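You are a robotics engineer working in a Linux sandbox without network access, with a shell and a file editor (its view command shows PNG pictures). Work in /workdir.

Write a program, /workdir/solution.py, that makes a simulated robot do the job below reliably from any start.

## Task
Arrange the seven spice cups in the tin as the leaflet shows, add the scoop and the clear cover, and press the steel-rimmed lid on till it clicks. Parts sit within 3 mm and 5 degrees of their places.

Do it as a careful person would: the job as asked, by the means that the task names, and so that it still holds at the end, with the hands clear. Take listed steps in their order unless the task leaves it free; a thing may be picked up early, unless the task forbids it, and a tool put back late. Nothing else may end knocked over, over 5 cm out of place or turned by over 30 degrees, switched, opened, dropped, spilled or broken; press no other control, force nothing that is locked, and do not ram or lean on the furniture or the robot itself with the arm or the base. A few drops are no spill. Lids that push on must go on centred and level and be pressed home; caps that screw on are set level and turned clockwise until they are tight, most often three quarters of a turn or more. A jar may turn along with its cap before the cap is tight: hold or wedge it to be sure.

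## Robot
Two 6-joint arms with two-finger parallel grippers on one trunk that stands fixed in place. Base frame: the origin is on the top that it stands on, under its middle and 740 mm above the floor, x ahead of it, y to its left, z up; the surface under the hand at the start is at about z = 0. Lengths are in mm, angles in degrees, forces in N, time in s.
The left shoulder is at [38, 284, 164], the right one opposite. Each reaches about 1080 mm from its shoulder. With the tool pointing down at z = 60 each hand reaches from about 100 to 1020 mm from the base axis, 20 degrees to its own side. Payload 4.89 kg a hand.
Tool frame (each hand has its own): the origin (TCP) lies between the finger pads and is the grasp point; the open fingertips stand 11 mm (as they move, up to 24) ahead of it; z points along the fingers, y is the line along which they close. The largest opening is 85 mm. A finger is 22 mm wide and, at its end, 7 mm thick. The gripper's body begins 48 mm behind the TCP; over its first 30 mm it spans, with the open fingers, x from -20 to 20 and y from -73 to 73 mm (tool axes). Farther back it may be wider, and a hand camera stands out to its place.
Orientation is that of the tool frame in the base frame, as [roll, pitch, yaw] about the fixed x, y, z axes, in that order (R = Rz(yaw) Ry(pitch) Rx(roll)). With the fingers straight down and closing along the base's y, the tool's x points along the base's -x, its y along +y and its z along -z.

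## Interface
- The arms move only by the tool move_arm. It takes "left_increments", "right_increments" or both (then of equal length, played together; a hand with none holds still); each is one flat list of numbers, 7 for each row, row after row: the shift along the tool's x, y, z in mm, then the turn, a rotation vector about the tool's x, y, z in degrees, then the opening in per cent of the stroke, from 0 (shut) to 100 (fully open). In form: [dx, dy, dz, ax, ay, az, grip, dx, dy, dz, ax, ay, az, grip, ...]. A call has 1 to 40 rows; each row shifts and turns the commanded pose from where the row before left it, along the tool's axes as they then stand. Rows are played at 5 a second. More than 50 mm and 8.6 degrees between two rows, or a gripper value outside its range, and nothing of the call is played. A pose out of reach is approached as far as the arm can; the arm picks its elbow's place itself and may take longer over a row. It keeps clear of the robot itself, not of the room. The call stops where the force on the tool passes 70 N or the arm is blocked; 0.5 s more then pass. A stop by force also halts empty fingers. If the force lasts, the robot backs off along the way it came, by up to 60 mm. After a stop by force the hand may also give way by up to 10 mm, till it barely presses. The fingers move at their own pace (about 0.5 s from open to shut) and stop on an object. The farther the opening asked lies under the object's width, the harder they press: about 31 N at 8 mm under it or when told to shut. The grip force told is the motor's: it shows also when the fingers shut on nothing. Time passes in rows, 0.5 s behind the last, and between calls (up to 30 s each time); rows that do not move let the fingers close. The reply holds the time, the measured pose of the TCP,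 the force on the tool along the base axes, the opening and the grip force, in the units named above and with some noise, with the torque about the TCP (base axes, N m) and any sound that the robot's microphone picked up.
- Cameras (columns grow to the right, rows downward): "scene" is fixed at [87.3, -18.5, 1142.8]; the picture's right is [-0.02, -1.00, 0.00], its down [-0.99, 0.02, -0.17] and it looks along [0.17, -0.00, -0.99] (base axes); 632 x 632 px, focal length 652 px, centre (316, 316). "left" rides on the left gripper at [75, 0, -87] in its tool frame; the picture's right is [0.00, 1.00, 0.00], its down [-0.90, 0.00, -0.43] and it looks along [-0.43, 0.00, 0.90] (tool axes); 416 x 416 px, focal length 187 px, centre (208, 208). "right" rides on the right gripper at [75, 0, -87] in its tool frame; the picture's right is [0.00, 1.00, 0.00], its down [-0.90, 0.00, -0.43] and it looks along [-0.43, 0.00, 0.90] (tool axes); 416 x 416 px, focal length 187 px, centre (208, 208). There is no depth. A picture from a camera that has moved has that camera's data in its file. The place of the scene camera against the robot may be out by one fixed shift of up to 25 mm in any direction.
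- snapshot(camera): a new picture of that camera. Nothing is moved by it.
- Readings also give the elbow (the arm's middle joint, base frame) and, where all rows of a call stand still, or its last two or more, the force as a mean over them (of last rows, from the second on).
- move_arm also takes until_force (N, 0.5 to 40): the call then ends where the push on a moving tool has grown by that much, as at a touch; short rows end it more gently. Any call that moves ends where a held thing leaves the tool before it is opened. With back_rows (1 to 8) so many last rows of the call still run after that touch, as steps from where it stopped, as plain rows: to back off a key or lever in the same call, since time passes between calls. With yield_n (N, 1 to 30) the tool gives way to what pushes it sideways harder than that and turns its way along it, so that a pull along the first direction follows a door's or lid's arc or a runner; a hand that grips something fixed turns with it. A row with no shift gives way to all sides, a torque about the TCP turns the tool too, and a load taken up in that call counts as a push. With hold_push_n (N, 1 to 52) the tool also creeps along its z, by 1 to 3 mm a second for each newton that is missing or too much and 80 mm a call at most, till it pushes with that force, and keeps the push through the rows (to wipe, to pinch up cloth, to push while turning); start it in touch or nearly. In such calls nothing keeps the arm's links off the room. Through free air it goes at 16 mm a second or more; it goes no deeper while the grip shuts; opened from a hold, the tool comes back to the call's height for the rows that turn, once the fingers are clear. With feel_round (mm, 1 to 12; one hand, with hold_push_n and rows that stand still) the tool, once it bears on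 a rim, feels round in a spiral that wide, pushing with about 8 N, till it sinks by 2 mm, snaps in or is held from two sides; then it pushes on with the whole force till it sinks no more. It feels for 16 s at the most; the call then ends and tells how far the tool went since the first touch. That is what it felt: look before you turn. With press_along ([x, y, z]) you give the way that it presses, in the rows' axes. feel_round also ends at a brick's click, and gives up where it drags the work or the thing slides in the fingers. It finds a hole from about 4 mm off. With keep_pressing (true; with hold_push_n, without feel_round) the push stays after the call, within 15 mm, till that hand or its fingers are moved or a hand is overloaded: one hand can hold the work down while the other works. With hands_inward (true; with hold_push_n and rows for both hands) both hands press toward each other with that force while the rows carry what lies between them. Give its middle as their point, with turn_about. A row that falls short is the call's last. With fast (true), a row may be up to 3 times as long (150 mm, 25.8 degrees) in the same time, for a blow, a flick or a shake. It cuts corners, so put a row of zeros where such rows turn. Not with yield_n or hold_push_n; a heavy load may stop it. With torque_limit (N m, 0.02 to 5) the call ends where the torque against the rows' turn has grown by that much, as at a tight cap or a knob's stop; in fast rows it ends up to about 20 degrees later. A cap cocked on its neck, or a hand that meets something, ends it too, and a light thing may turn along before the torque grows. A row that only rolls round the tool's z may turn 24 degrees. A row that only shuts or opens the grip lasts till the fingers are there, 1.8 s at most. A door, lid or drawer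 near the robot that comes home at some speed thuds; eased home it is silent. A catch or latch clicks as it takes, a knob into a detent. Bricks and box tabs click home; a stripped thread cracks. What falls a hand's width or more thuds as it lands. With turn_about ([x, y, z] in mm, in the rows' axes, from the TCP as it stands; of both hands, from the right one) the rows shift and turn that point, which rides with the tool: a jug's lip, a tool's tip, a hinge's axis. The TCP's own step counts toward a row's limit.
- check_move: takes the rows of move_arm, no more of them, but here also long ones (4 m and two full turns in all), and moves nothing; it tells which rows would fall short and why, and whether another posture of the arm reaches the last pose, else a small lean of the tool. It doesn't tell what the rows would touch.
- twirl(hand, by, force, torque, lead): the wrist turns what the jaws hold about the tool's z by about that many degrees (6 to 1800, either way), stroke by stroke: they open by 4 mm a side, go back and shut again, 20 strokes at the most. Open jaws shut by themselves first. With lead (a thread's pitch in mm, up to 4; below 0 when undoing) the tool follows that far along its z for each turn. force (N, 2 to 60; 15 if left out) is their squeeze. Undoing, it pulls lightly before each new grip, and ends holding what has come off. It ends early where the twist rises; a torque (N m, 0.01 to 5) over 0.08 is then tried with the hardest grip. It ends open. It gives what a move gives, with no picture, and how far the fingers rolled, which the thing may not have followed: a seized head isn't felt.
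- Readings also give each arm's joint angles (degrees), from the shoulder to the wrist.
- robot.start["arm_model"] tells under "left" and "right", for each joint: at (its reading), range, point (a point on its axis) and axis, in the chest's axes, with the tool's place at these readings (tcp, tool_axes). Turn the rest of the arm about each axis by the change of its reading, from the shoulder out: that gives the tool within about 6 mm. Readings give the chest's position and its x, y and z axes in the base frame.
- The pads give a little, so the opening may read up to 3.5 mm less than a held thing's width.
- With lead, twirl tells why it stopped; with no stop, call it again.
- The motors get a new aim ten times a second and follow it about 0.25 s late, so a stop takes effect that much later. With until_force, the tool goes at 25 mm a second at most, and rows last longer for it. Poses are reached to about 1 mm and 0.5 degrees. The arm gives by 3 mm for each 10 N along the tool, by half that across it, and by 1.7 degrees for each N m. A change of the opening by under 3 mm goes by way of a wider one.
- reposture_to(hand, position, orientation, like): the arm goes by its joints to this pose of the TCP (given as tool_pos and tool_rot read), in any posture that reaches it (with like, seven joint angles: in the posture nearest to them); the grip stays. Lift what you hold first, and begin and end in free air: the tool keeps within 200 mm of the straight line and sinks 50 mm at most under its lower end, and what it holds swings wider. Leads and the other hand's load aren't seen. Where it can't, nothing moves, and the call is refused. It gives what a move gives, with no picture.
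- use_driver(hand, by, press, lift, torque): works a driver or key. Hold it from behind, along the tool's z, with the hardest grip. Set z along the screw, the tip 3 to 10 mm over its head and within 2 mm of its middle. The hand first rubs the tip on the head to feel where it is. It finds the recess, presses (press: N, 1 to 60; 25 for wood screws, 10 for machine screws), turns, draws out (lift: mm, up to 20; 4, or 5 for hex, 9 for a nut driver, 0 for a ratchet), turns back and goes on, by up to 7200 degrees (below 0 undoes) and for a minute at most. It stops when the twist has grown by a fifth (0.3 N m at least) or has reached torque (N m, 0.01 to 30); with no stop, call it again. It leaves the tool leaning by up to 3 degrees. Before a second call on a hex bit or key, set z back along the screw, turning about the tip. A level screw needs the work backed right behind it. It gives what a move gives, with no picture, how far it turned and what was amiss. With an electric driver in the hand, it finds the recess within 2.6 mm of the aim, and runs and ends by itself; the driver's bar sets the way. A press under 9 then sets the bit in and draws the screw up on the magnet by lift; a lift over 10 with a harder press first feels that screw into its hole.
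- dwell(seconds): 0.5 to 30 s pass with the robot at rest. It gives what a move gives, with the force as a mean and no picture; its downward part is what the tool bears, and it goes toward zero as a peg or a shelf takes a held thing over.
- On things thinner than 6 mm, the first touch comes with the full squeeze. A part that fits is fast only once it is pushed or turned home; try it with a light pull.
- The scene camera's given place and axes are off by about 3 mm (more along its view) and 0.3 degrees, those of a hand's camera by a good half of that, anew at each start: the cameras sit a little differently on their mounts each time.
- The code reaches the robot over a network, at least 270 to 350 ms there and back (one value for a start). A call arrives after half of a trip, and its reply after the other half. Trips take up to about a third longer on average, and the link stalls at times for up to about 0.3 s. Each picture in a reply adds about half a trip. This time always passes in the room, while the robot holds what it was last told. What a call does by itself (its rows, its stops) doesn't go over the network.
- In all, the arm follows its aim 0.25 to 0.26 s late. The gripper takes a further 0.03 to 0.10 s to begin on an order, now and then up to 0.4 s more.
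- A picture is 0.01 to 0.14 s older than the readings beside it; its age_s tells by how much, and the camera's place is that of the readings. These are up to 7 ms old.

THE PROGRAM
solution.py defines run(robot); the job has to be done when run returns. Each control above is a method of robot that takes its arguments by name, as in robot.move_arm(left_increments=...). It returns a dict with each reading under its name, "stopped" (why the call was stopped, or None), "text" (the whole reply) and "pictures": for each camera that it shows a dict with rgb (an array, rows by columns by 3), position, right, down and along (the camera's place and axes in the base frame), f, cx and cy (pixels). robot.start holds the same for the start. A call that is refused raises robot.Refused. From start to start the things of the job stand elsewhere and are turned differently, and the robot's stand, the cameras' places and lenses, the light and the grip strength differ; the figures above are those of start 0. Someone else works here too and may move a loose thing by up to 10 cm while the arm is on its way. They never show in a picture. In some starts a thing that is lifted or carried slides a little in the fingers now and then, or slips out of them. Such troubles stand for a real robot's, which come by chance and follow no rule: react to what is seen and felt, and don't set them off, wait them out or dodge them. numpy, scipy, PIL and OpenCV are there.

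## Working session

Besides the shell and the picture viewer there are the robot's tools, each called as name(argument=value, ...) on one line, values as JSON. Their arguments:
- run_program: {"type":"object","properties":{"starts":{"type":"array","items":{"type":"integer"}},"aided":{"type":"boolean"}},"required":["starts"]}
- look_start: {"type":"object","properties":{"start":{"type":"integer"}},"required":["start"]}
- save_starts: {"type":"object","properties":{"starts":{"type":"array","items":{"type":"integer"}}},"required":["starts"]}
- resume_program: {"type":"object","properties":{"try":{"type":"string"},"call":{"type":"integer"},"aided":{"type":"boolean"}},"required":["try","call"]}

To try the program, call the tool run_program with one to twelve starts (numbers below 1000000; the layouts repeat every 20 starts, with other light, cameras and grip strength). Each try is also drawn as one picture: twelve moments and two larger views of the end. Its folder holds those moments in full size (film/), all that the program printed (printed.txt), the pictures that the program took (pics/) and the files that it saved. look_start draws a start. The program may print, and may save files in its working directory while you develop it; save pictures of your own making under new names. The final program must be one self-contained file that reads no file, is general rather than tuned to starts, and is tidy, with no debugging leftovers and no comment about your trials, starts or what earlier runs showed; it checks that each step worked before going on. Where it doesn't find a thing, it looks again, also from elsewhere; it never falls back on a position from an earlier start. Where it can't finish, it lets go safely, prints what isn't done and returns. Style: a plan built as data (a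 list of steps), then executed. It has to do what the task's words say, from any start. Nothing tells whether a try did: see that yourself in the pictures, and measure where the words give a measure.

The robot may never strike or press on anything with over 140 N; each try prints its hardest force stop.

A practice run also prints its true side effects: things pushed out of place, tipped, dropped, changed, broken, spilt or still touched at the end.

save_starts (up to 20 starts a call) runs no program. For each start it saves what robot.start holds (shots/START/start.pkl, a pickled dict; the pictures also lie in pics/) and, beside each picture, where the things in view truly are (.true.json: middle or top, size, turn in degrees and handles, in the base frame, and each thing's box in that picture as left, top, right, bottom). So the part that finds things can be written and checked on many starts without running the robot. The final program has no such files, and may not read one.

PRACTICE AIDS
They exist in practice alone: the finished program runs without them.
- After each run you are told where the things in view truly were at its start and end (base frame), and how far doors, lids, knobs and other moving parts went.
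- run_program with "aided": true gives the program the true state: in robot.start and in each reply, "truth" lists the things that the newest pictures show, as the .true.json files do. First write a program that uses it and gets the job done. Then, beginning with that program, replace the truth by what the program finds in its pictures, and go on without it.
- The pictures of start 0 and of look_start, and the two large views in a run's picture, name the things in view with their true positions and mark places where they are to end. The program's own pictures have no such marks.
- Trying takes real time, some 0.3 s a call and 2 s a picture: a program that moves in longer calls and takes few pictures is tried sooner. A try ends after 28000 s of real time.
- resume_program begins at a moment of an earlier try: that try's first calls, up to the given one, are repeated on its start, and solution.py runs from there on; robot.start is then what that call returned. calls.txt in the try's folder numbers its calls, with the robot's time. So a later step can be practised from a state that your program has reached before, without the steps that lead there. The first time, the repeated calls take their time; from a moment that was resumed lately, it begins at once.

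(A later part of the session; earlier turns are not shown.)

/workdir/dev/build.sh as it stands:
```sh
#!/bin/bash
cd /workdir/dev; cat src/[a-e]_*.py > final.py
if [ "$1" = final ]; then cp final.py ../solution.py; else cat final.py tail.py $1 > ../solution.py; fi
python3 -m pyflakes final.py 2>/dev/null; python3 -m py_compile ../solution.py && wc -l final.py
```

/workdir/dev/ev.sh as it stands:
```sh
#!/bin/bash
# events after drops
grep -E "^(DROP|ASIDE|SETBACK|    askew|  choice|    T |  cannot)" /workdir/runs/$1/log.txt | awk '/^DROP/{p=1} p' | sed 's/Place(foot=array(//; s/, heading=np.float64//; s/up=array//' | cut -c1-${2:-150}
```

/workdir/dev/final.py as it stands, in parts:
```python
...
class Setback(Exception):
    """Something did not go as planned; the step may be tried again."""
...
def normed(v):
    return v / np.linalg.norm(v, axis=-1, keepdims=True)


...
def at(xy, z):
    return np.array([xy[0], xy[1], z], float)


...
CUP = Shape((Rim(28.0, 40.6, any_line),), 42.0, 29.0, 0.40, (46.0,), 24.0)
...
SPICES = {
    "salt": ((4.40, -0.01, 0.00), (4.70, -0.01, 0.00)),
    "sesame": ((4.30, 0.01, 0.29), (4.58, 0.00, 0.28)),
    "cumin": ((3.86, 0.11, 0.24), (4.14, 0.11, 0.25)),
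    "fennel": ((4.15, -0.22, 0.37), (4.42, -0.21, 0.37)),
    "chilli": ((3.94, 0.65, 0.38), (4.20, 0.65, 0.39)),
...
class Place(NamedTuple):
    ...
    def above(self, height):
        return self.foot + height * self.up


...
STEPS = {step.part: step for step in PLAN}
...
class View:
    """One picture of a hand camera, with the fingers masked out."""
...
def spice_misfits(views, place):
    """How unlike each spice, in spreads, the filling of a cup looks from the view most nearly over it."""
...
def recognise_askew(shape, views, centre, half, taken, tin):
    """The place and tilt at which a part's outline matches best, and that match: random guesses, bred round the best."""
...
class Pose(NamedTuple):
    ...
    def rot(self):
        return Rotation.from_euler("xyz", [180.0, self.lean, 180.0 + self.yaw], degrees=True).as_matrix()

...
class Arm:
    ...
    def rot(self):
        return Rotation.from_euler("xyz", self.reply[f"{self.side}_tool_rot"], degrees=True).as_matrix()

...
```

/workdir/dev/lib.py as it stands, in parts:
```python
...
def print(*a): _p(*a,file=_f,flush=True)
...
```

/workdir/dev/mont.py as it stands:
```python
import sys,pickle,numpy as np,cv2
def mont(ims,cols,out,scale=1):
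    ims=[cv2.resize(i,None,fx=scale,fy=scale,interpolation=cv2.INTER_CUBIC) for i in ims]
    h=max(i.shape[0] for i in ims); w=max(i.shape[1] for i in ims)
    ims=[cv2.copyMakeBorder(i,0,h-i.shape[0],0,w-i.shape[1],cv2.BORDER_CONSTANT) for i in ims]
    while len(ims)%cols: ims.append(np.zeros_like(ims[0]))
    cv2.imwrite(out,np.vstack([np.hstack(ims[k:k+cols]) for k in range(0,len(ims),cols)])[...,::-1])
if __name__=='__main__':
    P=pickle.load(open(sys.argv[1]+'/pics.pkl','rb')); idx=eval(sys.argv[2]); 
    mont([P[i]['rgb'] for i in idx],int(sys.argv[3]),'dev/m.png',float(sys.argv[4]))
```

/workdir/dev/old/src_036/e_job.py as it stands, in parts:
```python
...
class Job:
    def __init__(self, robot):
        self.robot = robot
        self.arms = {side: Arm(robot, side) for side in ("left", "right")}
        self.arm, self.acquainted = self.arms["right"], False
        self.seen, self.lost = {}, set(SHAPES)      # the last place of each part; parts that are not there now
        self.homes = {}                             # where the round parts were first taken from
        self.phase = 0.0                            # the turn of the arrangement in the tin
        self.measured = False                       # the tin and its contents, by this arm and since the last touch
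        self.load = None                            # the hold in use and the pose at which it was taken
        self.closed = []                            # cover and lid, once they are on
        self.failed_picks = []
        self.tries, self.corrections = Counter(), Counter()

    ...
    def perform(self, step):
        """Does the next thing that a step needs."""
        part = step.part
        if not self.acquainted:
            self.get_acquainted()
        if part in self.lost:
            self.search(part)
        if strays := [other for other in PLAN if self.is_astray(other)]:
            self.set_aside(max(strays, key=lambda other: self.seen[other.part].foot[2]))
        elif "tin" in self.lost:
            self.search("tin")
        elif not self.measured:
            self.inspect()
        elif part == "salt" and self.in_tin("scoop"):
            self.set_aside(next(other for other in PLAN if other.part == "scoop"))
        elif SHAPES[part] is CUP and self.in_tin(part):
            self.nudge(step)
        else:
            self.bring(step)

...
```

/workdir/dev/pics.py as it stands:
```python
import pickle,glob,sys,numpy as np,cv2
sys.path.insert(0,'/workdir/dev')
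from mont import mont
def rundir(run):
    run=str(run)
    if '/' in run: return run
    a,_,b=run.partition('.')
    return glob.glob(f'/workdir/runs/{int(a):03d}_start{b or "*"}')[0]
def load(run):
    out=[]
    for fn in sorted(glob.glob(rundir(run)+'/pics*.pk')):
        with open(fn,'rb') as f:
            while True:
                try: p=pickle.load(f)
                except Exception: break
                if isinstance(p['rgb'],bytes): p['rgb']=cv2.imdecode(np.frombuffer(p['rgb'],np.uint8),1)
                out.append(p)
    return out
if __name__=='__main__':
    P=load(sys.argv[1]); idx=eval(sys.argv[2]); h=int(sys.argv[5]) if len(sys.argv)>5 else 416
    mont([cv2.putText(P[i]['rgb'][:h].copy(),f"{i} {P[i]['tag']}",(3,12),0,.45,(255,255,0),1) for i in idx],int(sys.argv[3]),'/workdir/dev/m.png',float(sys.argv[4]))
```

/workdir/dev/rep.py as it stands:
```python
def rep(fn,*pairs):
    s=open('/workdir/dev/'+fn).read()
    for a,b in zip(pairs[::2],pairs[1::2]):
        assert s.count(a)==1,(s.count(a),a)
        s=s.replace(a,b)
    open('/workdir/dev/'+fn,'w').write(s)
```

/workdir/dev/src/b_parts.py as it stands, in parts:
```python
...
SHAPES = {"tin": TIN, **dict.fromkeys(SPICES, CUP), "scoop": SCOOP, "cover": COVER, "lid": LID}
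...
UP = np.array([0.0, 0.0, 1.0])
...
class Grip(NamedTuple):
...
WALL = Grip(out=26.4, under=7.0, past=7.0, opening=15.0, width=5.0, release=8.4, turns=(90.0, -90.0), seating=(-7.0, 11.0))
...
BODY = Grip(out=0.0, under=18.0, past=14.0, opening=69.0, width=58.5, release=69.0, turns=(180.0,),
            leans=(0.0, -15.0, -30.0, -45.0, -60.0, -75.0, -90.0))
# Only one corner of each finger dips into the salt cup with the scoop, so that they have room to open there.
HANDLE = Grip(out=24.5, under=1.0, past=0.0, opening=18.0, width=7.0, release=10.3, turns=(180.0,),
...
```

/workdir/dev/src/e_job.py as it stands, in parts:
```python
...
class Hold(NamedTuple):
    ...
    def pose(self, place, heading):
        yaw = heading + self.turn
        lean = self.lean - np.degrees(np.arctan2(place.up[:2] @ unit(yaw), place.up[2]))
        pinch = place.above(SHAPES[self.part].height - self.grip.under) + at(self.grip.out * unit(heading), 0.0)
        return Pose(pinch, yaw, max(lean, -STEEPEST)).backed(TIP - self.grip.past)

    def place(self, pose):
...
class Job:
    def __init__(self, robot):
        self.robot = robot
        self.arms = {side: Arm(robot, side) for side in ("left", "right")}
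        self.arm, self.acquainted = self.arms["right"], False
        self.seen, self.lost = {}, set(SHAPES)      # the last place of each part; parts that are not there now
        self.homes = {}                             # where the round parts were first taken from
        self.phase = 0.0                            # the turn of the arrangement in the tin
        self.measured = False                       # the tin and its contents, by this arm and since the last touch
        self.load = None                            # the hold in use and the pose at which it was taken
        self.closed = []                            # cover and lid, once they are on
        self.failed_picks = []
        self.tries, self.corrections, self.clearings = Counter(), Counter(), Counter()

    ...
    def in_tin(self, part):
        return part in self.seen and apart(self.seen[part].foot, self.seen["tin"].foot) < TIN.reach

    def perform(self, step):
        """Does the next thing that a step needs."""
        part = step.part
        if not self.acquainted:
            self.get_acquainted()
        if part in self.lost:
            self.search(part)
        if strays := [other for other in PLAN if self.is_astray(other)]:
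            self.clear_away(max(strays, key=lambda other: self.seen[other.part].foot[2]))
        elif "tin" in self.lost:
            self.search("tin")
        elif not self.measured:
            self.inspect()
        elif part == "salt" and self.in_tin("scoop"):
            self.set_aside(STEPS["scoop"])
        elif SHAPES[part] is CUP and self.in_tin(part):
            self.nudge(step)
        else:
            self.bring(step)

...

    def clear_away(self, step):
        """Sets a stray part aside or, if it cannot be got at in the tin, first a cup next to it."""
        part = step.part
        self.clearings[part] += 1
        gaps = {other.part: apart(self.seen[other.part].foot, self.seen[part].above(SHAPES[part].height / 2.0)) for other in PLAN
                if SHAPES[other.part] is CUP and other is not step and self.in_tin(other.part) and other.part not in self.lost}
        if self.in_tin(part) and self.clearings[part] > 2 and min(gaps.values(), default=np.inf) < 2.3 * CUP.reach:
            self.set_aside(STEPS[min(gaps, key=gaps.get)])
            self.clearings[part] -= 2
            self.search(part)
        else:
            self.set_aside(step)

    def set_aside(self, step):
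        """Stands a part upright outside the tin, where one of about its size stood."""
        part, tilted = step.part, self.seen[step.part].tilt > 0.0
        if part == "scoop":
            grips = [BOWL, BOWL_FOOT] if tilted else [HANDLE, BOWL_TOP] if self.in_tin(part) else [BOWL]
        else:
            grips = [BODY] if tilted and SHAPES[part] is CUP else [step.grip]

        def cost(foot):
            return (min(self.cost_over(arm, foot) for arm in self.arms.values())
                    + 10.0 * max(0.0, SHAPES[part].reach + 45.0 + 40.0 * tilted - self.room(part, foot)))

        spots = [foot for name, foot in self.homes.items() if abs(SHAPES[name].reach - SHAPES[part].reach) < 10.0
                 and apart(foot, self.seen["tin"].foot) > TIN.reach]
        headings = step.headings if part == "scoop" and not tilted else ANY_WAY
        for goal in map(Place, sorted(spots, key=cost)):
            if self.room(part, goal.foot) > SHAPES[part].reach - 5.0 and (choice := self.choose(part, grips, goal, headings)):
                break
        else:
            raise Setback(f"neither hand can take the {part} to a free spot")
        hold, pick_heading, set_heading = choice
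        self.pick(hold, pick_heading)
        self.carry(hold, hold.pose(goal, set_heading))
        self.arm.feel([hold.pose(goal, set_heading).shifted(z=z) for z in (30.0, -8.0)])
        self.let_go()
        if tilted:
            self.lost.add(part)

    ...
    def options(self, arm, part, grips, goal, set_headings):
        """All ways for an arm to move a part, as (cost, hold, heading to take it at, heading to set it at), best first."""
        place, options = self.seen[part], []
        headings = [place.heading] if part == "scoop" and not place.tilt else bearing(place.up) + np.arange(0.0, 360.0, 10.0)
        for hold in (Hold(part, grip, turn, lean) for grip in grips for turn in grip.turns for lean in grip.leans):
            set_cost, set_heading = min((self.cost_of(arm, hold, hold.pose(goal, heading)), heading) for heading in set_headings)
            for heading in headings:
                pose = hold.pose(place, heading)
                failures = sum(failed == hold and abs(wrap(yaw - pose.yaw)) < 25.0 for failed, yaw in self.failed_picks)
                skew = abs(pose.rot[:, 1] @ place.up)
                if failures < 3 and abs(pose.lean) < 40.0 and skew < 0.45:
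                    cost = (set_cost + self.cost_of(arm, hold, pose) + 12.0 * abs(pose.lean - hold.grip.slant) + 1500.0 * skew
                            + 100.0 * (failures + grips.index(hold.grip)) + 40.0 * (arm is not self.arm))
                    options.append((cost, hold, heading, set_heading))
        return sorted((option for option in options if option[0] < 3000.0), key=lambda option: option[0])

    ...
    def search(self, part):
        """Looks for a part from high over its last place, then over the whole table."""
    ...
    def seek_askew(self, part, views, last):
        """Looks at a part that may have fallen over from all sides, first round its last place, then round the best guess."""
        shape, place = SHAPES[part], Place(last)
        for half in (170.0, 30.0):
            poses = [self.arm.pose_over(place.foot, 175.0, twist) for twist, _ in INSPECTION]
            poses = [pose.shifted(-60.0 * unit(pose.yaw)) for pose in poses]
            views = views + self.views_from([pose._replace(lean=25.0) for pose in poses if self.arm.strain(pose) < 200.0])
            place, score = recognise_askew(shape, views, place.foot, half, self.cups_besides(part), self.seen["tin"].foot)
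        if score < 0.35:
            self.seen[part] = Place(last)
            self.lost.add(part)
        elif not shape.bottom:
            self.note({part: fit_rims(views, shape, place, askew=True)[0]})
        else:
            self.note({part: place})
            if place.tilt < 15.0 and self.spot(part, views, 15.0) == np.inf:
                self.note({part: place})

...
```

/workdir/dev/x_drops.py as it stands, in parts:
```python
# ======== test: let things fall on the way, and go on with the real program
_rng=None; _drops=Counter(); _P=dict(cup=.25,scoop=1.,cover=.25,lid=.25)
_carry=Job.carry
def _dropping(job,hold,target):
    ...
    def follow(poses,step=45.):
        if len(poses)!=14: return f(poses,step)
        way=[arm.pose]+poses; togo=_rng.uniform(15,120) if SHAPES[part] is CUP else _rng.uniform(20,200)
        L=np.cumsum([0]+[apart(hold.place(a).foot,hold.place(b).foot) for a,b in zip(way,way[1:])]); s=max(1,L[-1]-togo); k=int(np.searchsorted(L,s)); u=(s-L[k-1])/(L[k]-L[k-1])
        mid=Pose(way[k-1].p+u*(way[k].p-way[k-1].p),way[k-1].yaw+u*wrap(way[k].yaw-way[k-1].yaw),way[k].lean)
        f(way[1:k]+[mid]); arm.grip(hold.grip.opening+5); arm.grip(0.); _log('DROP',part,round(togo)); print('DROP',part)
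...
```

```bash
cd /workdir/dev; cat > /tmp/e2.py <<'EOF'
import sys; sys.path.insert(0,'/workdir/dev')
from rep import rep
rep('src/e_job.py',
'''        if part in self.lost:
            self.search(part)
        if strays''',
'''        for other in STEPS:
            if other in self.lost and (other == part or self.in_tin(other)):
                self.search(other)
        if strays''',
'''            self.clearings[part] -= 2
            self.search(part)
''',
'''            self.clearings[part] -= 2
            self.failed_picks.clear()
            self.lost.add(part)
''')
EOF
python3 /tmp/e2.py && ./build.sh
cat > /tmp/c1.py <<'EOF'
import sys; sys.path.insert(0,'/workdir/dev')
from pics import load
from final import *
import glob
TN={s:s+' cup' for s in SPICES}
for run in ['37.107','36.113','36.115','34.36','28.30','37.100','37.103','36.119']:
    P=load(run); own=[];mar=[]
    for p in P:
        if not any(t in p['tag'] for t in('approach','inspect','tour')): continue
        v=View(p,p['width'],p['mount'])
        for i,s in enumerate(SPICES):
            t=p['truth'].get(TN[s])
            if not t or t.get('tilt',0)>3: continue
            c=np.r_[t['centre'][:2],t['foot_top_z'][0]]
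            if normed(v.origin-c)[2]<.85 or c[2]>8: continue
            m=spice_misfits([v],Place(c))
            if m[0]==99: continue
            own.append(m[i]); mar.append(np.delete(m,i).min()-m[i])
    print(run,len(own),np.percentile(own,[50,90,99,100]).round(1),np.percentile(mar,[0,1,10,50]).round(1))
EOF
python3 /tmp/c1.py
```

```text
1231 final.py
37.107 119 [0.6 0.9 1.4 1.7] [2.2 2.2 2.4 3.6]
36.113 280 [ 0.7  1.3 15.6 18.7] [-17.9 -12.7   2.    3.3]
36.115 243 [ 0.6  1.2 15.9 17.6] [-16.2 -13.2   1.9   3.9]
34.36 118 [0.7 1.1 1.5 1.5] [1.3 1.3 2.6 3.6]
28.30 266 [ 0.8  5.1 17.6 18. ] [-17.  -16.2  -2.9   3.4]
37.100 340 [ 0.7  4.  17.6 18.1] [-17.2 -16.3  -2.    3.4]
37.103 380 [ 0.7  2.3 16.8 17.4] [-16.1 -15.1  -1.1   3.4]
36.119 260 [ 0.7  5.  17.6 18. ] [-17.1 -16.4  -3.1   3.3]
```

```bash
cd /workdir/dev; sed -i "s/if m\[0\]==99: continue/if m[0]==99 or 'lid' in p['tag'] or 'cover' in p['tag']: continue\n            if np.delete(m,i).min()-m[i]<.8: print('   ',p['tag'],s,m.round(1),c)/" /tmp/c1.py; python3 /tmp/c1.py | cut -c1-170 | tail -40
```

```text
37.107 119 [0.6 0.9 1.4 1.7] [2.2 2.2 2.4 3.6]
36.113 229 [0.7 1.  1.3 1.4] [2.  2.  2.3 3.7]
36.115 219 [0.5 0.9 1.2 1.6] [1.7 2.2 2.4 4.2]
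34.36 118 [0.7 1.1 1.5 1.5] [1.3 1.3 2.6 3.6]
28.30 217 [0.7 1.  1.3 1.8] [1.8 2.2 2.5 3.8]
37.100 266 [0.6 0.9 1.1 1.3] [2.2 2.2 2.4 3.7]
37.103 332 [0.6 0.9 1.2 1.4] [1.6 1.9 2.5 3.7]
36.119 188 [0.7 1.  1.3 1.7] [1.9 1.9 2.3 3.7]
```

```bash
cd /workdir/runs; for d in 037_*; do echo "$d: $(tail -n 3 $d/printed.txt | cut -c1-110 | tr '\n' '|')"; done; cd ../dev; ./build.sh x_drops.py; cp -r src old/src_038
```

```text
037_start100: DROP scoop|scoop: it is no longer in the fingers|The tin is filled and its lid has clicked home.|
037_start101: mustard seed: the mustard seed was not found|mustard seed: the mustard seed was not found|Not done: mustard seed, turmeric, scoop, cover, lid|
037_start102: DROP scoop|scoop: it is no longer in the fingers|The tin is filled and its lid has clicked home.|
037_start103: DROP scoop|scoop: it is no longer in the fingers|The tin is filled and its lid has clicked home.|
037_start104: aside turmeric|turmeric: the fingers met something on the way down|Not done: turmeric, scoop, cover, lid|
037_start105: DROP scoop|scoop: it is no longer in the fingers|The tin is filled and its lid has clicked home.|
037_start106: scoop: the fingers met something on the way down|scoop: the fingers met something on the way down|Not done: scoop, cover, lid|
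037_start107: salt: it is not where it was|salt: it is not where it was|Not done: salt, cumin, fennel, chilli, mustard seed, turmeric, scoop, cover, lid|
037_start108: chilli: the chilli was not found|chilli: the chilli was not found|Not done: chilli, mustard seed, turmeric, scoop, cover, lid|
037_start109: aside scoop|scoop: the fingers did not close on it|Not done: scoop, cover, lid|
1231 final.py
```

```bash
cd /workdir/dev; for s in 101 108 106; do echo == $s; ./ev.sh 037_start$s | grep -A14 DROP | tail -22 | cut -c1-150; done; grep -n "seek_askew" ../runs/037_start101/log.txt | head -20;  grep -n "seek_askew" ../runs/037_start108/log.txt | head -20
```

```text
== 101
    askew 9 30.0 score 0.53 tilt 1 -6 [448.9 267.5   3.3] | fennel cup [ 0.3  0.5 -0.7] 0 9s
  choice left [ 26.4 -90.    0.   90.  -10. ]
    T fennel cup [389.0, 60.0, 110.0] -145.0 0
    T fennel cup [389.0, 61.0, 25.0] -146.0 0
  choice left [ 26.4  90.    0.  220.  -70. ]
SETBACK stopped in row 1 (left hand): the held thing left the tool
--
DROP mustard seed 99
SETBACK it is no longer in the fingers
    T mustard seed cup [480.0, 81.0, 34.0] 13.0 64
    askew 6 170.0 score 0.34 tilt 46 -151 [609.2 203.3  36.1] | spice tin leaflet [-54.9  55.  -82.2] 0 16s
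    askew 7 30.0 score 0.36 tilt 46 -150 [608.3 204.2  36.7] | spice tin leaflet [-55.7  55.6 -81.7] 0 7s
SETBACK the mustard seed was not found
    askew 6 170.0 score 0.40 tilt 47 -170 [610.6 193.8  36.7] | spice tin leaflet [-55.5  50.1 -82. ] 0 16s
    askew 7 30.0 score 0.41 tilt 46 -170 [610.7 194.6  37. ] | spice tin leaflet [-55.2  51.  -81.5] 0 7s
SETBACK the mustard seed was not found
    askew 6 170.0 score 0.40 tilt 47 -166 [611.2 197.   36.7] | spice tin leaflet [-54.8  52.2 -82.1] 0 14s
    askew 7 30.0 score 0.40 tilt 45 -171 [610.6 193.2  36. ] | spice tin leaflet [-55.1  49.9 -82.2] 0 6s
SETBACK the mustard seed was not found
    askew 6 170.0 score 0.40 tilt 46 -169 [610.4 194.7  36.5] | spice tin leaflet [-55.4  50.7 -81.8] 0 16s
    askew 7 30.0 score 0.40 tilt 47 -170 [610.6 194.3  37.6] | spice tin leaflet [-55.6  50.6 -81.2] 0 7s
SETBACK the mustard seed was not found
== 108
DROP fennel 71
SETBACK it is no longer in the fingers
    T fennel cup [371.0, 70.0, 33.0] 15.0 5
  choice right [ 26.4  90.    0.   80.  -10. ]
    T fennel cup [408.0, 12.0, 112.0] -75.0 0
    T fennel cup [408.0, 13.0, 25.0] -74.0 0
  choice right [ 26.4  90.    0.  330.  -70. ]
DROP chilli 41
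SETBACK it is no longer in the fingers
    T salt cup [407.0, -48.0, 25.0] -170.0 0
    T chilli cup [462.0, -29.0, 33.0] 27.0 90
    askew 6 170.0 score 0.39 tilt 46 -164 [576.2 117.2  36.6] | spice tin leaflet [-57.2  52.1 -81.7] 0 16s
    askew 7 30.0 score 0.39 tilt 45 -176 [576.8 112.5  35.6] | spice tin leaflet [-56.8  50.4 -82.4] 0 6s
SETBACK the chilli was not found
    askew 6 170.0 score 0.39 tilt 44 -166 [575.5 116.3  35.8] | spice tin leaflet [-57.6  51.8 -82. ] 0 16s
    askew 7 30.0 score 0.39 tilt 44 -180 [577.9 110.9  35.2] | spice tin leaflet [-55.8  49.8 -82.8] 0 7s
SETBACK the chilli was not found
    askew 6 170.0 score 0.40 tilt 46 -164 [576.3 117.1  36.8] | spice tin leaflet [-57.2  51.9 -81.5] 0 16s
    askew 7 30.0 score 0.40 tilt 43 180 [577.3 110.6  35.1] | spice tin leaflet [-56.2  49.6 -82.6] 0 6s
SETBACK the chilli was not found
    askew 6 170.0 score 0.40 tilt 45 -167 [575.9 115.5  36.6] | spice tin leaflet [-57.5  51.1 -81.4] 0 16s
    askew 7 30.0 score 0.39 tilt 43 -179 [577.1 111.   35.1] | spice tin leaflet [-56.3  49.8 -82.6] 0 7s
== 106
    T fennel cup [318.0, -44.0, 107.0] 75.0 0
    T fennel cup [318.0, -44.0, 25.0] 74.0 0
  choice right [  26.4   90.     0.   320.  -106.2]
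    T chilli cup [342.0, -100.0, 109.0] 27.0 0
    T chilli cup [341.0, -100.0, 25.0] 27.0 0
    T chilli cup [341.0, -98.0, 25.0] 27.0 0
--
DROP scoop 192
SETBACK it is no longer in the fingers
    T spice scoop [475.0, -69.0, 8.0] 87.0 180
    askew 6 170.0 score 0.57 tilt 10 100 [473.8 -83.7   0.7] | spice scoop [ -1.5 -13.3   0.6] 180 48s
    askew 9 30.0 score 0.57 tilt 12 94 [474.9 -85.   -0. ] | spice scoop [ -0.2 -14.3  -0.2] 180 12s
  choice right [  24.5  180.   -30.    94.5 -126.2]
SETBACK the fingers met something on the way down
    T spice scoop [474.0, -71.0, 8.0] 88.0 180
    askew 6 170.0 score 0.54 tilt 6 105 [474.4 -85.3  -0.3] | spice scoop [  0.2 -13.4  -0.3] 180 46s
    askew 9 30.0 score 0.57 tilt 17 77 [473.2 -87.4   0.5] | spice scoop [ -0.3 -14.1   0.2] 180 13s
ASIDE scoop [473.2, -87.4,   0.5]), heading=86.27594467254585, ([0.1, 0.3, 1. ]))
  choice right [ 0.   0.   0.  76.8 30. ]
    T spice scoop [463.0, 85.0, 12.0] 40.0 180
    askew 6 170.0 score 0.53 tilt 16 74 [452.2  73.7   1.5] | spice scoop [-10.2  -9.2  -2.8] 180 48s
    askew 9 30.0 score 0.53 tilt 16 64 [451.7  73.8   2.3] | spice scoop [-10.4  -9.3  -2. ] 180 14s
215:  pic 42 views_from seek_askew cumin
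217:  pic 43 views_from seek_askew cumin
219:  pic 44 views_from seek_askew cumin
221:  pic 45 views_from seek_askew cumin
224:  pic 46 views_from seek_askew cumin
226:  pic 47 views_from seek_askew cumin
228:  pic 48 views_from seek_askew cumin
230:  pic 49 views_from seek_askew cumin
286:  pic 72 views_from seek_askew cumin
288:  pic 73 views_from seek_askew cumin
290:  pic 74 views_from seek_askew cumin
292:  pic 75 views_from seek_askew cumin
295:  pic 76 views_from seek_askew cumin
297:  pic 77 views_from seek_askew cumin
299:  pic 78 views_from seek_askew cumin
301:  pic 79 views_from seek_askew cumin
333:  pic 83 views_from seek_askew cumin
335:  pic 84 views_from seek_askew cumin
337:  pic 85 views_from seek_askew cumin
340:  pic 86 views_from seek_askew cumin
106:  pic 24 views_from seek_askew salt
108:  pic 25 views_from seek_askew salt
110:  pic 26 views_from seek_askew salt
113:  pic 27 views_from seek_askew salt
115:  pic 28 views_from seek_askew salt
117:  pic 29 views_from seek_askew salt
147:  pic 33 views_from seek_askew salt
149:  pic 34 views_from seek_askew salt
151:  pic 35 views_from seek_askew salt
154:  pic 36 views_from seek_askew salt
156:  pic 37 views_from seek_askew salt
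158:  pic 38 views_from seek_askew salt
478:  pic 89 views_from seek_askew chilli
480:  pic 90 views_from seek_askew chilli
482:  pic 91 views_from seek_askew chilli
485:  pic 92 views_from seek_askew chilli
548:  pic 115 views_from seek_askew chilli
550:  pic 116 views_from seek_askew chilli
552:  pic 117 views_from seek_askew chilli
555:  pic 118 views_from seek_askew chilli
```

```bash
cd /workdir/dev; cat > /tmp/a1.py <<'EOF'
import sys; sys.path.insert(0,'/workdir/dev')
from pics import load
from final import *
np.set_printoptions(suppress=True,precision=1)
def go(run,part):
    P=load(run); idx=[i for i,p in enumerate(P) if p['tag'].endswith(part) and ('seek_askew' in p['tag'] or 'views_from search' in p['tag'])]
    groups=np.split(idx,np.where(np.diff(idx)>1)[0]+1)
    truth={}
    for p in P[:groups[0][-1]+1]: truth.update(p['truth'])
    t=truth[part+' cup']; print(t['centre'],t.get('tilt'))
    taken=[np.r_[truth[s+' cup']['centre'][:2],4] for s in SPICES if s!=part]
    tin=np.r_[truth['round spice tin']['centre'][:2],0]
    for g in groups[:2]:
        V=[View(P[i],P[i]['width'],P[i]['mount']) for i in g]; print(g)
        pl,s=recognise_askew(CUP,V[:6],np.array(t['centre'])+[20,20,0],170.,taken,tin); print(run,s.round(2),pl.above(21)-t['centre'],pl.tilt)
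        pl,s=recognise_askew(CUP,V[:6],np.array(t['centre']),10.,taken,tin); print('   near',s.round(2),pl.above(21)-t['centre'],pl.tilt)
go(sys.argv[1],sys.argv[2])
EOF
python3 /tmp/a1.py 37.108 chilli & python3 /tmp/a1.py 37.101 'mustard seed' > /tmp/o2; wait; cat /tmp/o2
```

```text
[462.0, -29.0, 33.0] 90
[86 87 88 89 90 91 92]
37.108 0.35 [-0.5 -1.2 -2. ] 88.47994302151093
   near 0.35 [-0.6 -1.2 -1. ] 87.59929330035153
[112 113 114 115 116 117 118]
37.108 0.35 [ 0.9 -0.8 -1.1] 87.09030912667858
   near 0.35 [ 0.1 -0.8 -0.9] 88.55301214163082
[480.0, 81.0, 34.0] 64
[185 186 187 188 189 190 191]
37.101 0.32 [1.5 2.  1.2] 64.7590406732755
   near 0.33 [ 1.   1.1 -0.8] 114.97511940089595
[211 212 213 214 215 216 217]
37.101 0.39 [2.  0.7 0.8] 63.76143810388585
   near 0.39 [2.  0.7 0.9] 64.58925811558127
```

```bash
cd /workdir/dev; cat > /tmp/e3.py <<'EOF'
import sys,re; sys.path.insert(0,'/workdir/dev')
from rep import rep
s=open('src/e_job.py').read()
a=s.index('    def clear_away'); b=s.index('    def set_aside')
open('src/e_job.py','w').write(s[:a]+s[b:])
rep('src/e_job.py',
'self.clear_away(max','self.set_aside(max',
'self.tries, self.corrections, self.clearings = Counter(), Counter(), Counter()','self.tries, self.corrections = Counter(), Counter()',
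'''        self.homes = {} ''','''        self.elusive = set()                        # parts that a whole search has missed; a faint match will do
        self.homes = {} ''',
'''        if part in self.lost:
            raise Setback(f"the {part} was not found")''','''        if part in self.lost:
            self.elusive.add(part)
            raise Setback(f"the {part} was not found")''',
'if score < 0.35:','if score < (0.27 if part in self.elusive else 0.35):',
'''        else:
            grips = [BODY] if tilted and SHAPES[part] is CUP else [step.grip]
''','''        elif tilted and SHAPES[part] is CUP:
            grips = [BODY] if not self.in_tin(part) else [ENDS] if self.seen[part].tilt > 50.0 else [WALL, BODY]
        else:
            grips = [step.grip]
''',
'''        yaw = heading + self.turn
        lean =''','''        yaw = heading + self.turn
        if self.grip is ENDS:
            top = place.above(CUP.height / 2.0) + CUP.reach * UP - 20.0 * place.up[2] * at(place.up, 0.0)
            place = Place(top - CUP.height * UP)
        lean =''',
'skew = abs(pose.rot[:, 1] @ place.up)','skew = abs(pose.rot[:, 0 if hold.grip is ENDS else 1] @ place.up)',
'"""Stands a part upright outside the tin, where one of about its size stood."""','"""Puts a part down outside the tin, where one of about its size stood, and upright if it can be."""')
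rep('src/b_parts.py','''# Only one corner''','''# A cup on its side in the tin leaves room only for a pinch between its bottom and the top of its rim.
ENDS = Grip(out=0.0, under=10.0, past=7.0, opening=57.0, width=42.0, release=54.0, turns=(90.0,))
# Only one corner''')
EOF
python3 /tmp/e3.py && ./build.sh; grep -n "def in_tin" -A2 src/e_job.py; grep -n "TIP" src/*.py
```

```text
1226 final.py
125:    def in_tin(self, part):
126-        return part in self.seen and apart(self.seen[part].foot, self.seen["tin"].foot) < TIN.reach
127-
src/d_motion.py:4:TIP = 24.0              # from the TCP to the ends of nearly shut fingers
src/e_job.py:53:        return Pose(pinch, yaw, max(lean, -STEEPEST)).backed(TIP - self.grip.past)
src/e_job.py:56:        heading, pinch = pose.yaw - self.turn, pose.backed(self.grip.past - TIP).p
src/e_job.py:430:        return pose.at_least(TIN.height + TIP + 8.0) if over_wall else pose
src/e_job.py:547:        way, z = bearing(goal - cup), step.floor + CUP.height + TIP - 10.0
src/e_job.py:552:        arm.travel(start.at_least(TIN.height + TIP + 15.0))
```

```bash
cd /workdir/dev; sed -e 's/_P=dict(cup=.25,scoop=1.,cover=.25,lid=.25)/_P=dict(cup=.5,salt=0.); del PLAN[7:]/' -e 's/_rng.uniform(15,120)/_rng.uniform(18,48)/' x_drops.py > x_drops2.py; head -4 x_drops2.py; ./build.sh x_drops2.py
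```

```text
# ======== test: let things fall on the way, and go on with the real program
_rng=None; _drops=Counter(); _P=dict(cup=.5,salt=0.); del PLAN[7:]
_carry=Job.carry
1226 final.py
```

run_program(starts=[104,108,107,101,102,105], aided=true)

```text
start 104: the program ran to its end; ended at 3258 s after 1401 calls; force stops 0; side effects: none; picture: runs/038_start104/film.png
truly, at the start (base frame, mm): round spice tin middle [369.0, -120.0, 36.0], turned -95.0 degrees; salt cup middle [453.0, 69.0, 25.0], turned 90.0 degrees; turmeric cup middle [276.0, 159.0, 25.0], turned 90.0 degrees; mustard seed cup middle [454.0, 247.0, 25.0], turned 90.0 degrees; chilli cup middle [275.0, 70.0, 25.0], turned 90.0 degrees; cumin cup middle [454.0, 158.0, 25.0], turned 90.0 degrees; sesame cup middle [365.0, 247.0, 25.0], turned 90.0 degrees; spice scoop middle [574.0, 312.0, 8.0], turned -28.0 degrees; clear inner cover middle [309.0, -348.0, 15.0], turned 90.0 degrees; steel-rimmed lid middle [517.0, -347.0, 23.0], turned 90.0 degrees; spice tin leaflet middle [664.0, 57.0, 133.0], turned -91.0 degrees; yellow dishcloth middle [490.0, 456.0, 18.0]; long maroon tray middle [417.0, -347.0, 7.0], turned -90.0 degrees; square blue tray middle [365.0, 158.0, 7.0], turned -90.0 degrees; red checked cloth middle [302.0, 470.0, 24.0]
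truly, at the end (base frame, mm): round spice tin middle [369.0, -120.0, 36.0], turned -95.0 degrees; salt cup middle [367.0, -120.0, 25.0], turned 88.0 degrees; turmeric cup middle [276.0, 159.0, 25.0], turned 90.0 degrees; mustard seed cup middle [454.0, 156.0, 25.0], turned 91.0 degrees; chilli cup middle [421.0, -90.0, 25.0], turned -144.0 degrees; fennel cup middle [370.0, -59.0, 25.0], turned -3.0 degrees; cumin cup middle [318.0, -90.0, 25.0], turned -18.0 degrees; sesame cup middle [316.0, -149.0, 25.0], turned 109.0 degrees; spice scoop middle [574.0, 312.0, 8.0], turned -28.0 degrees; clear inner cover middle [309.0, -348.0, 15.0], turned 90.0 degrees; steel-rimmed lid middle [517.0, -347.0, 23.0], turned 90.0 degrees; square blue tray middle [365.0, 158.0, 7.0], turned -90.0 degrees; spice tin leaflet middle [664.0, 57.0, 133.0], turned -91.0 degrees; yellow dishcloth middle [490.0, 456.0, 18.0]; red checked cloth middle [302.0, 470.0, 24.0]
sesame: it is not where it was
DROP cumin
cumin: it is no longer in the fingers
nudge salt 6.9
nudge salt 1.9
nudge cumin 26.4
nudge cumin 1.7
DROP chilli
chilli: it is no longer in the fingers
aside chilli
nudge sesame 2.1
DROP mustard seed
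mustard seed: it is no longer in the fingers
aside mustard seed
aside mustard seed
aside mustard seed
aside mustard seed
aside mustard seed
aside mustard seed
aside mustard seed
aside mustard seed
mustard seed: stopped in row 6 (left hand): the held thing left the tool
aside mustard seed
aside mustard seed
aside mustard seed
aside mustard seed
aside mustard seed
aside mustard seed
aside mustard seed
aside mustard seed
aside mustard seed
aside mustard seed
aside mustard seed
Not done: mustard seed, turmeric

start 108: the program ran to its end; ended at 2812 s after 1120 calls; force stops 0; side effects: none; picture: runs/038_start108/film.png
truly, at the start (base frame, mm): round spice tin middle [408.0, -48.0, 36.0], turned -93.0 degrees; salt cup middle [449.0, 126.0, 25.0], turned 90.0 degrees; turmeric cup middle [271.0, 215.0, 25.0], turned 90.0 degrees; mustard seed cup middle [449.0, 304.0, 25.0], turned 90.0 degrees; chilli cup middle [162.0, 28.0, 21.0], turned 81.0 degrees; fennel cup middle [154.0, 153.0, 21.0], turned 5.0 degrees; cumin cup middle [449.0, 215.0, 25.0], turned 90.0 degrees; sesame cup middle [360.0, 304.0, 25.0], turned 90.0 degrees; spice scoop middle [554.0, 351.0, 8.0], turned -147.0 degrees; clear inner cover middle [293.0, -293.0, 15.0], turned 89.0 degrees; steel-rimmed lid middle [501.0, -296.0, 23.0], turned 89.0 degrees; spice tin leaflet middle [619.0, 61.0, 133.0], turned -89.0 degrees; long maroon tray middle [401.0, -295.0, 7.0], turned -91.0 degrees; square blue tray middle [360.0, 215.0, 7.0], turned -90.0 degrees; yellow dishcloth middle [490.0, 506.0, 18.0]
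truly, at the end (base frame, mm): round spice tin middle [425.0, -63.0, 36.0], turned -93.0 degrees; salt cup middle [450.0, 126.0, 25.0], turned -154.0 degrees; turmeric cup middle [271.0, 215.0, 25.0], turned 90.0 degrees; mustard seed cup middle [449.0, 304.0, 25.0], turned 90.0 degrees; chilli cup middle [162.0, 28.0, 21.0], turned 81.0 degrees; fennel cup middle [154.0, 153.0, 21.0], turned 5.0 degrees; cumin cup middle [392.0, -24.0, 25.0], turned -5.0 degrees; sesame cup middle [372.0, -91.0, 25.0], turned 50.0 degrees; spice scoop middle [554.0, 351.0, 8.0], turned -147.0 degrees; clear inner cover middle [293.0, -293.0, 15.0], turned 89.0 degrees; steel-rimmed lid middle [501.0, -296.0, 23.0], turned 89.0 degrees; spice tin leaflet middle [619.0, 61.0, 133.0], turned -89.0 degrees; square blue tray middle [360.0, 215.0, 7.0], turned -90.0 degrees
nudge salt 1.7
DROP cumin
cumin: it is no longer in the fingers
cumin: the cumin was not found
aside cumin
cumin: the fingers did not close on it
aside cumin
aside cumin
aside cumin
aside cumin
aside cumin
aside cumin
aside cumin
aside cumin
aside cumin
aside cumin
aside cumin
aside cumin
aside cumin
aside cumin
aside cumin
aside cumin
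aside cumin
Not done: cumin, fennel, chilli, mustard seed, turmeric

start 107: the program ran to its end; ended at 980 s after 528 calls; force stops 0; side effects: none; picture: runs/038_start107/film.png
truly, at the start (base frame, mm): round spice tin middle [358.0, -127.0, 36.0], turned -88.0 degrees; salt cup middle [449.0, 76.0, 25.0], turned 90.0 degrees; turmeric cup middle [145.0, 72.0, 21.0], turned 51.0 degrees; mustard seed cup middle [449.0, 254.0, 25.0], turned 90.0 degrees; chilli cup middle [148.0, -168.0, 21.0], turned 42.0 degrees; fennel cup middle [271.0, 254.0, 25.0], turned 90.0 degrees; cumin cup middle [449.0, 165.0, 25.0], turned 90.0 degrees; sesame cup middle [115.0, 194.0, 21.0], turned -116.0 degrees; spice scoop middle [305.0, 91.0, 12.0], turned -143.0 degrees; clear inner cover middle [292.0, -355.0, 15.0], turned 88.0 degrees; steel-rimmed lid middle [500.0, -361.0, 23.0], turned 88.0 degrees; spice tin leaflet middle [633.0, 42.0, 133.0], turned -97.0 degrees; stone mortar middle [700.0, -540.0, 45.0], turned -90.0 degrees; lid middle [690.0, -690.0, 126.0], turned -90.0 degrees; square blue tray middle [360.0, 165.0, 7.0], turned -90.0 degrees; pickle crock middle [690.0, -690.0, 61.0], turned -90.0 degrees
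truly, at the end (base frame, mm): round spice tin middle [360.0, -130.0, 36.0], turned -87.0 degrees; salt cup middle [358.0, -129.0, 25.0], turned 84.0 degrees; turmeric cup middle [359.0, -189.0, 25.0], turned 62.0 degrees; mustard seed cup middle [413.0, -159.0, 25.0], turned -13.0 degrees; chilli cup middle [412.0, -99.0, 25.0], turned -98.0 degrees; fennel cup middle [359.0, -70.0, 25.0], turned 112.0 degrees; cumin cup middle [307.0, -100.0, 25.0], turned 21.0 degrees; sesame cup middle [308.0, -160.0, 25.0], turned -96.0 degrees; spice scoop middle [305.0, 91.0, 12.0], turned -143.0 degrees; clear inner cover middle [292.0, -355.0, 15.0], turned 88.0 degrees; steel-rimmed lid middle [500.0, -361.0, 23.0], turned 88.0 degrees; long maroon tray middle [400.0, -358.0, 7.0], turned -92.0 degrees; spice tin leaflet middle [633.0, 42.0, 133.0], turned -97.0 degrees; square blue tray middle [360.0, 165.0, 7.0], turned -90.0 degrees
DROP sesame
sesame: it is no longer in the fingers
aside sesame
DROP cumin
cumin: it is no longer in the fingers
nudge salt 5.7
nudge cumin 41.4
nudge salt 1.6
DROP mustard seed
mustard seed: it is no longer in the fingers
nudge chilli 2.3
nudge mustard seed 2.5
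The tin is filled and its lid has clicked home.

start 101: the program ran to its end; ended at 1194 s after 659 calls; force stops 0; side effects: none; picture: runs/038_start101/film.png
truly, at the start (base frame, mm): round spice tin middle [388.0, 0.0, 36.0], turned -98.0 degrees; salt cup middle [449.0, 176.0, 25.0], turned 90.0 degrees; turmeric cup middle [271.0, 265.0, 25.0], turned 90.0 degrees; mustard seed cup middle [346.0, 181.0, 25.0], turned 45.0 degrees; chilli cup middle [232.0, 31.0, 21.0], turned -74.0 degrees; fennel cup middle [271.0, 354.0, 25.0], turned 90.0 degrees; cumin cup middle [449.0, 265.0, 25.0], turned 90.0 degrees; sesame cup middle [360.0, 354.0, 25.0], turned 90.0 degrees; spice scoop middle [162.0, 120.0, 8.0], turned -115.0 degrees; clear inner cover middle [294.0, -232.0, 15.0], turned 89.0 degrees; steel-rimmed lid middle [502.0, -237.0, 23.0], turned 89.0 degrees; spice tin leaflet middle [651.0, 141.0, 133.0], turned -90.0 degrees; long maroon tray middle [402.0, -235.0, 7.0], turned -91.0 degrees; yellow dishcloth middle [490.0, 556.0, 18.0]; red checked cloth middle [301.0, 570.0, 24.0]; square blue tray middle [360.0, 265.0, 7.0], turned -90.0 degrees
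truly, at the end (base frame, mm): round spice tin middle [387.0, -2.0, 36.0], turned -99.0 degrees; salt cup middle [387.0, -2.0, 25.0], turned 83.0 degrees; turmeric cup middle [388.0, -62.0, 25.0], turned 161.0 degrees; mustard seed cup middle [439.0, -33.0, 25.0], turned -141.0 degrees; chilli cup middle [440.0, 28.0, 25.0], turned -42.0 degrees; fennel cup middle [388.0, 58.0, 25.0], turned 134.0 degrees; cumin cup middle [336.0, 29.0, 25.0], turned 23.0 degrees; sesame cup middle [334.0, -31.0, 25.0], turned 121.0 degrees; spice scoop middle [162.0, 120.0, 8.0], turned -115.0 degrees; clear inner cover middle [294.0, -232.0, 15.0], turned 89.0 degrees; steel-rimmed lid middle [502.0, -237.0, 23.0], turned 89.0 degrees; spice tin leaflet middle [651.0, 141.0, 133.0], turned -90.0 degrees; long maroon tray middle [402.0, -235.0, 7.0], turned -91.0 degrees; square blue tray middle [360.0, 265.0, 7.0], turned -90.0 degrees
sesame: it is not where it was
DROP cumin
cumin: it is no longer in the fingers
nudge cumin 37.6
nudge salt 2.0
fennel: stopped in row 12 (right hand): the held thing left the tool
nudge fennel 2.1
chilli: stopped in row 1 (right hand): the held thing left the tool
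DROP mustard seed
mustard seed: it is no longer in the fingers
aside mustard seed
DROP turmeric
turmeric: it is no longer in the fingers
aside turmeric
The tin is filled and its lid has clicked home.

start 102: the program ran to its end; ended at 947 s after 480 calls; force stops 0; side effects: none; picture: runs/038_start102/film.png
truly, at the start (base frame, mm): round spice tin middle [374.0, -4.0, 36.0], turned -93.0 degrees; salt cup middle [316.0, 262.0, 25.0], turned -141.0 degrees; turmeric cup middle [66.0, 223.0, 21.0], turned -62.0 degrees; mustard seed cup middle [449.0, 354.0, 25.0], turned 90.0 degrees; chilli cup middle [169.0, 78.0, 21.0], turned 32.0 degrees; fennel cup middle [271.0, 354.0, 25.0], turned 90.0 degrees; cumin cup middle [432.0, 212.0, 25.0], turned 168.0 degrees; sesame cup middle [360.0, 354.0, 25.0], turned 90.0 degrees; spice scoop middle [566.0, 359.0, 8.0], turned -4.0 degrees; clear inner cover middle [290.0, -255.0, 15.0], turned 92.0 degrees; steel-rimmed lid middle [498.0, -249.0, 23.0], turned 92.0 degrees; spice tin leaflet middle [664.0, 100.0, 133.0], turned -91.0 degrees; yellow dishcloth middle [490.0, 556.0, 18.0]; long maroon tray middle [398.0, -252.0, 7.0], turned -88.0 degrees; square blue tray middle [360.0, 265.0, 7.0], turned -90.0 degrees
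truly, at the end (base frame, mm): round spice tin middle [374.0, -4.0, 36.0], turned -93.0 degrees; salt cup middle [374.0, -4.0, 25.0], turned -171.0 degrees; turmeric cup middle [374.0, -64.0, 25.0], turned -40.0 degrees; mustard seed cup middle [426.0, -35.0, 25.0], turned 36.0 degrees; chilli cup middle [425.0, 26.0, 25.0], turned -10.0 degrees; fennel cup middle [374.0, 56.0, 25.0], turned 110.0 degrees; cumin cup middle [322.0, 26.0, 25.0], turned 77.0 degrees; sesame cup middle [321.0, -34.0, 25.0], turned -37.0 degrees; spice scoop middle [566.0, 359.0, 8.0], turned -4.0 degrees; clear inner cover middle [290.0, -255.0, 15.0], turned 92.0 degrees; steel-rimmed lid middle [498.0, -249.0, 23.0], turned 92.0 degrees; spice tin leaflet middle [664.0, 100.0, 133.0], turned -91.0 degrees; long maroon tray middle [398.0, -252.0, 7.0], turned -88.0 degrees; square blue tray middle [360.0, 265.0, 7.0], turned -90.0 degrees
DROP sesame
sesame: it is no longer in the fingers
nudge salt 6.5
nudge sesame 44.3
nudge fennel 2.0
The tin is filled and its lid has clicked home.

start 105: the program ran to its end; ended at 1391 s after 712 calls; force stops 0; side effects: none; picture: runs/038_start105/film.png
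truly, at the start (base frame, mm): round spice tin middle [375.0, 41.0, 36.0], turned -92.0 degrees; salt cup middle [449.0, 226.0, 25.0], turned 90.0 degrees; turmeric cup middle [161.0, 11.0, 21.0], turned -92.0 degrees; mustard seed cup middle [449.0, 404.0, 25.0], turned 90.0 degrees; chilli cup middle [344.0, 281.0, 25.0], turned -12.0 degrees; fennel cup middle [271.0, 404.0, 25.0], turned 90.0 degrees; cumin cup middle [449.0, 315.0, 25.0], turned 90.0 degrees; sesame cup middle [360.0, 404.0, 25.0], turned 90.0 degrees; spice scoop middle [141.0, 161.0, 8.0], turned 131.0 degrees; clear inner cover middle [298.0, -197.0, 15.0], turned 90.0 degrees; steel-rimmed lid middle [506.0, -197.0, 23.0], turned 90.0 degrees; yellow dishcloth middle [490.0, 606.0, 18.0]; spice tin leaflet middle [638.0, 195.0, 133.0], turned -90.0 degrees; long maroon tray middle [406.0, -197.0, 7.0], turned -90.0 degrees; red checked cloth middle [302.0, 620.0, 24.0]; square blue tray middle [360.0, 315.0, 7.0], turned -90.0 degrees
truly, at the end (base frame, mm): round spice tin middle [375.0, 40.0, 36.0], turned -91.0 degrees; salt cup middle [374.0, 40.0, 25.0], turned 73.0 degrees; turmeric cup middle [376.0, -19.0, 25.0], turned -146.0 degrees; mustard seed cup middle [428.0, 11.0, 25.0], turned 50.0 degrees; chilli cup middle [428.0, 71.0, 25.0], turned -47.0 degrees; fennel cup middle [375.0, 99.0, 25.0], turned 165.0 degrees; cumin cup middle [324.0, 71.0, 25.0], turned -11.0 degrees; sesame cup middle [324.0, 10.0, 25.0], turned 95.0 degrees; spice scoop middle [141.0, 161.0, 8.0], turned 131.0 degrees; clear inner cover middle [298.0, -197.0, 15.0], turned 90.0 degrees; steel-rimmed lid middle [506.0, -197.0, 23.0], turned 90.0 degrees; spice tin leaflet middle [638.0, 195.0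, 133.0], turned -90.0 degrees; long maroon tray middle [406.0, -197.0, 7.0], turned -90.0 degrees; square blue tray middle [360.0, 315.0, 7.0], turned -90.0 degrees
DROP sesame
sesame: it is no longer in the fingers
nudge salt 5.9
nudge salt 2.2
nudge sesame 26.0
nudge sesame 1.8
DROP fennel
fennel: it is no longer in the fingers
nudge salt 4.6
nudge cumin 2.4
nudge fennel 4.9
nudge chilli 1.7
nudge chilli 1.7
DROP mustard seed
mustard seed: it is no longer in the fingers
aside mustard seed
nudge chilli 2.8
nudge cumin 1.8
The tin is filled and its lid has clicked home.
```

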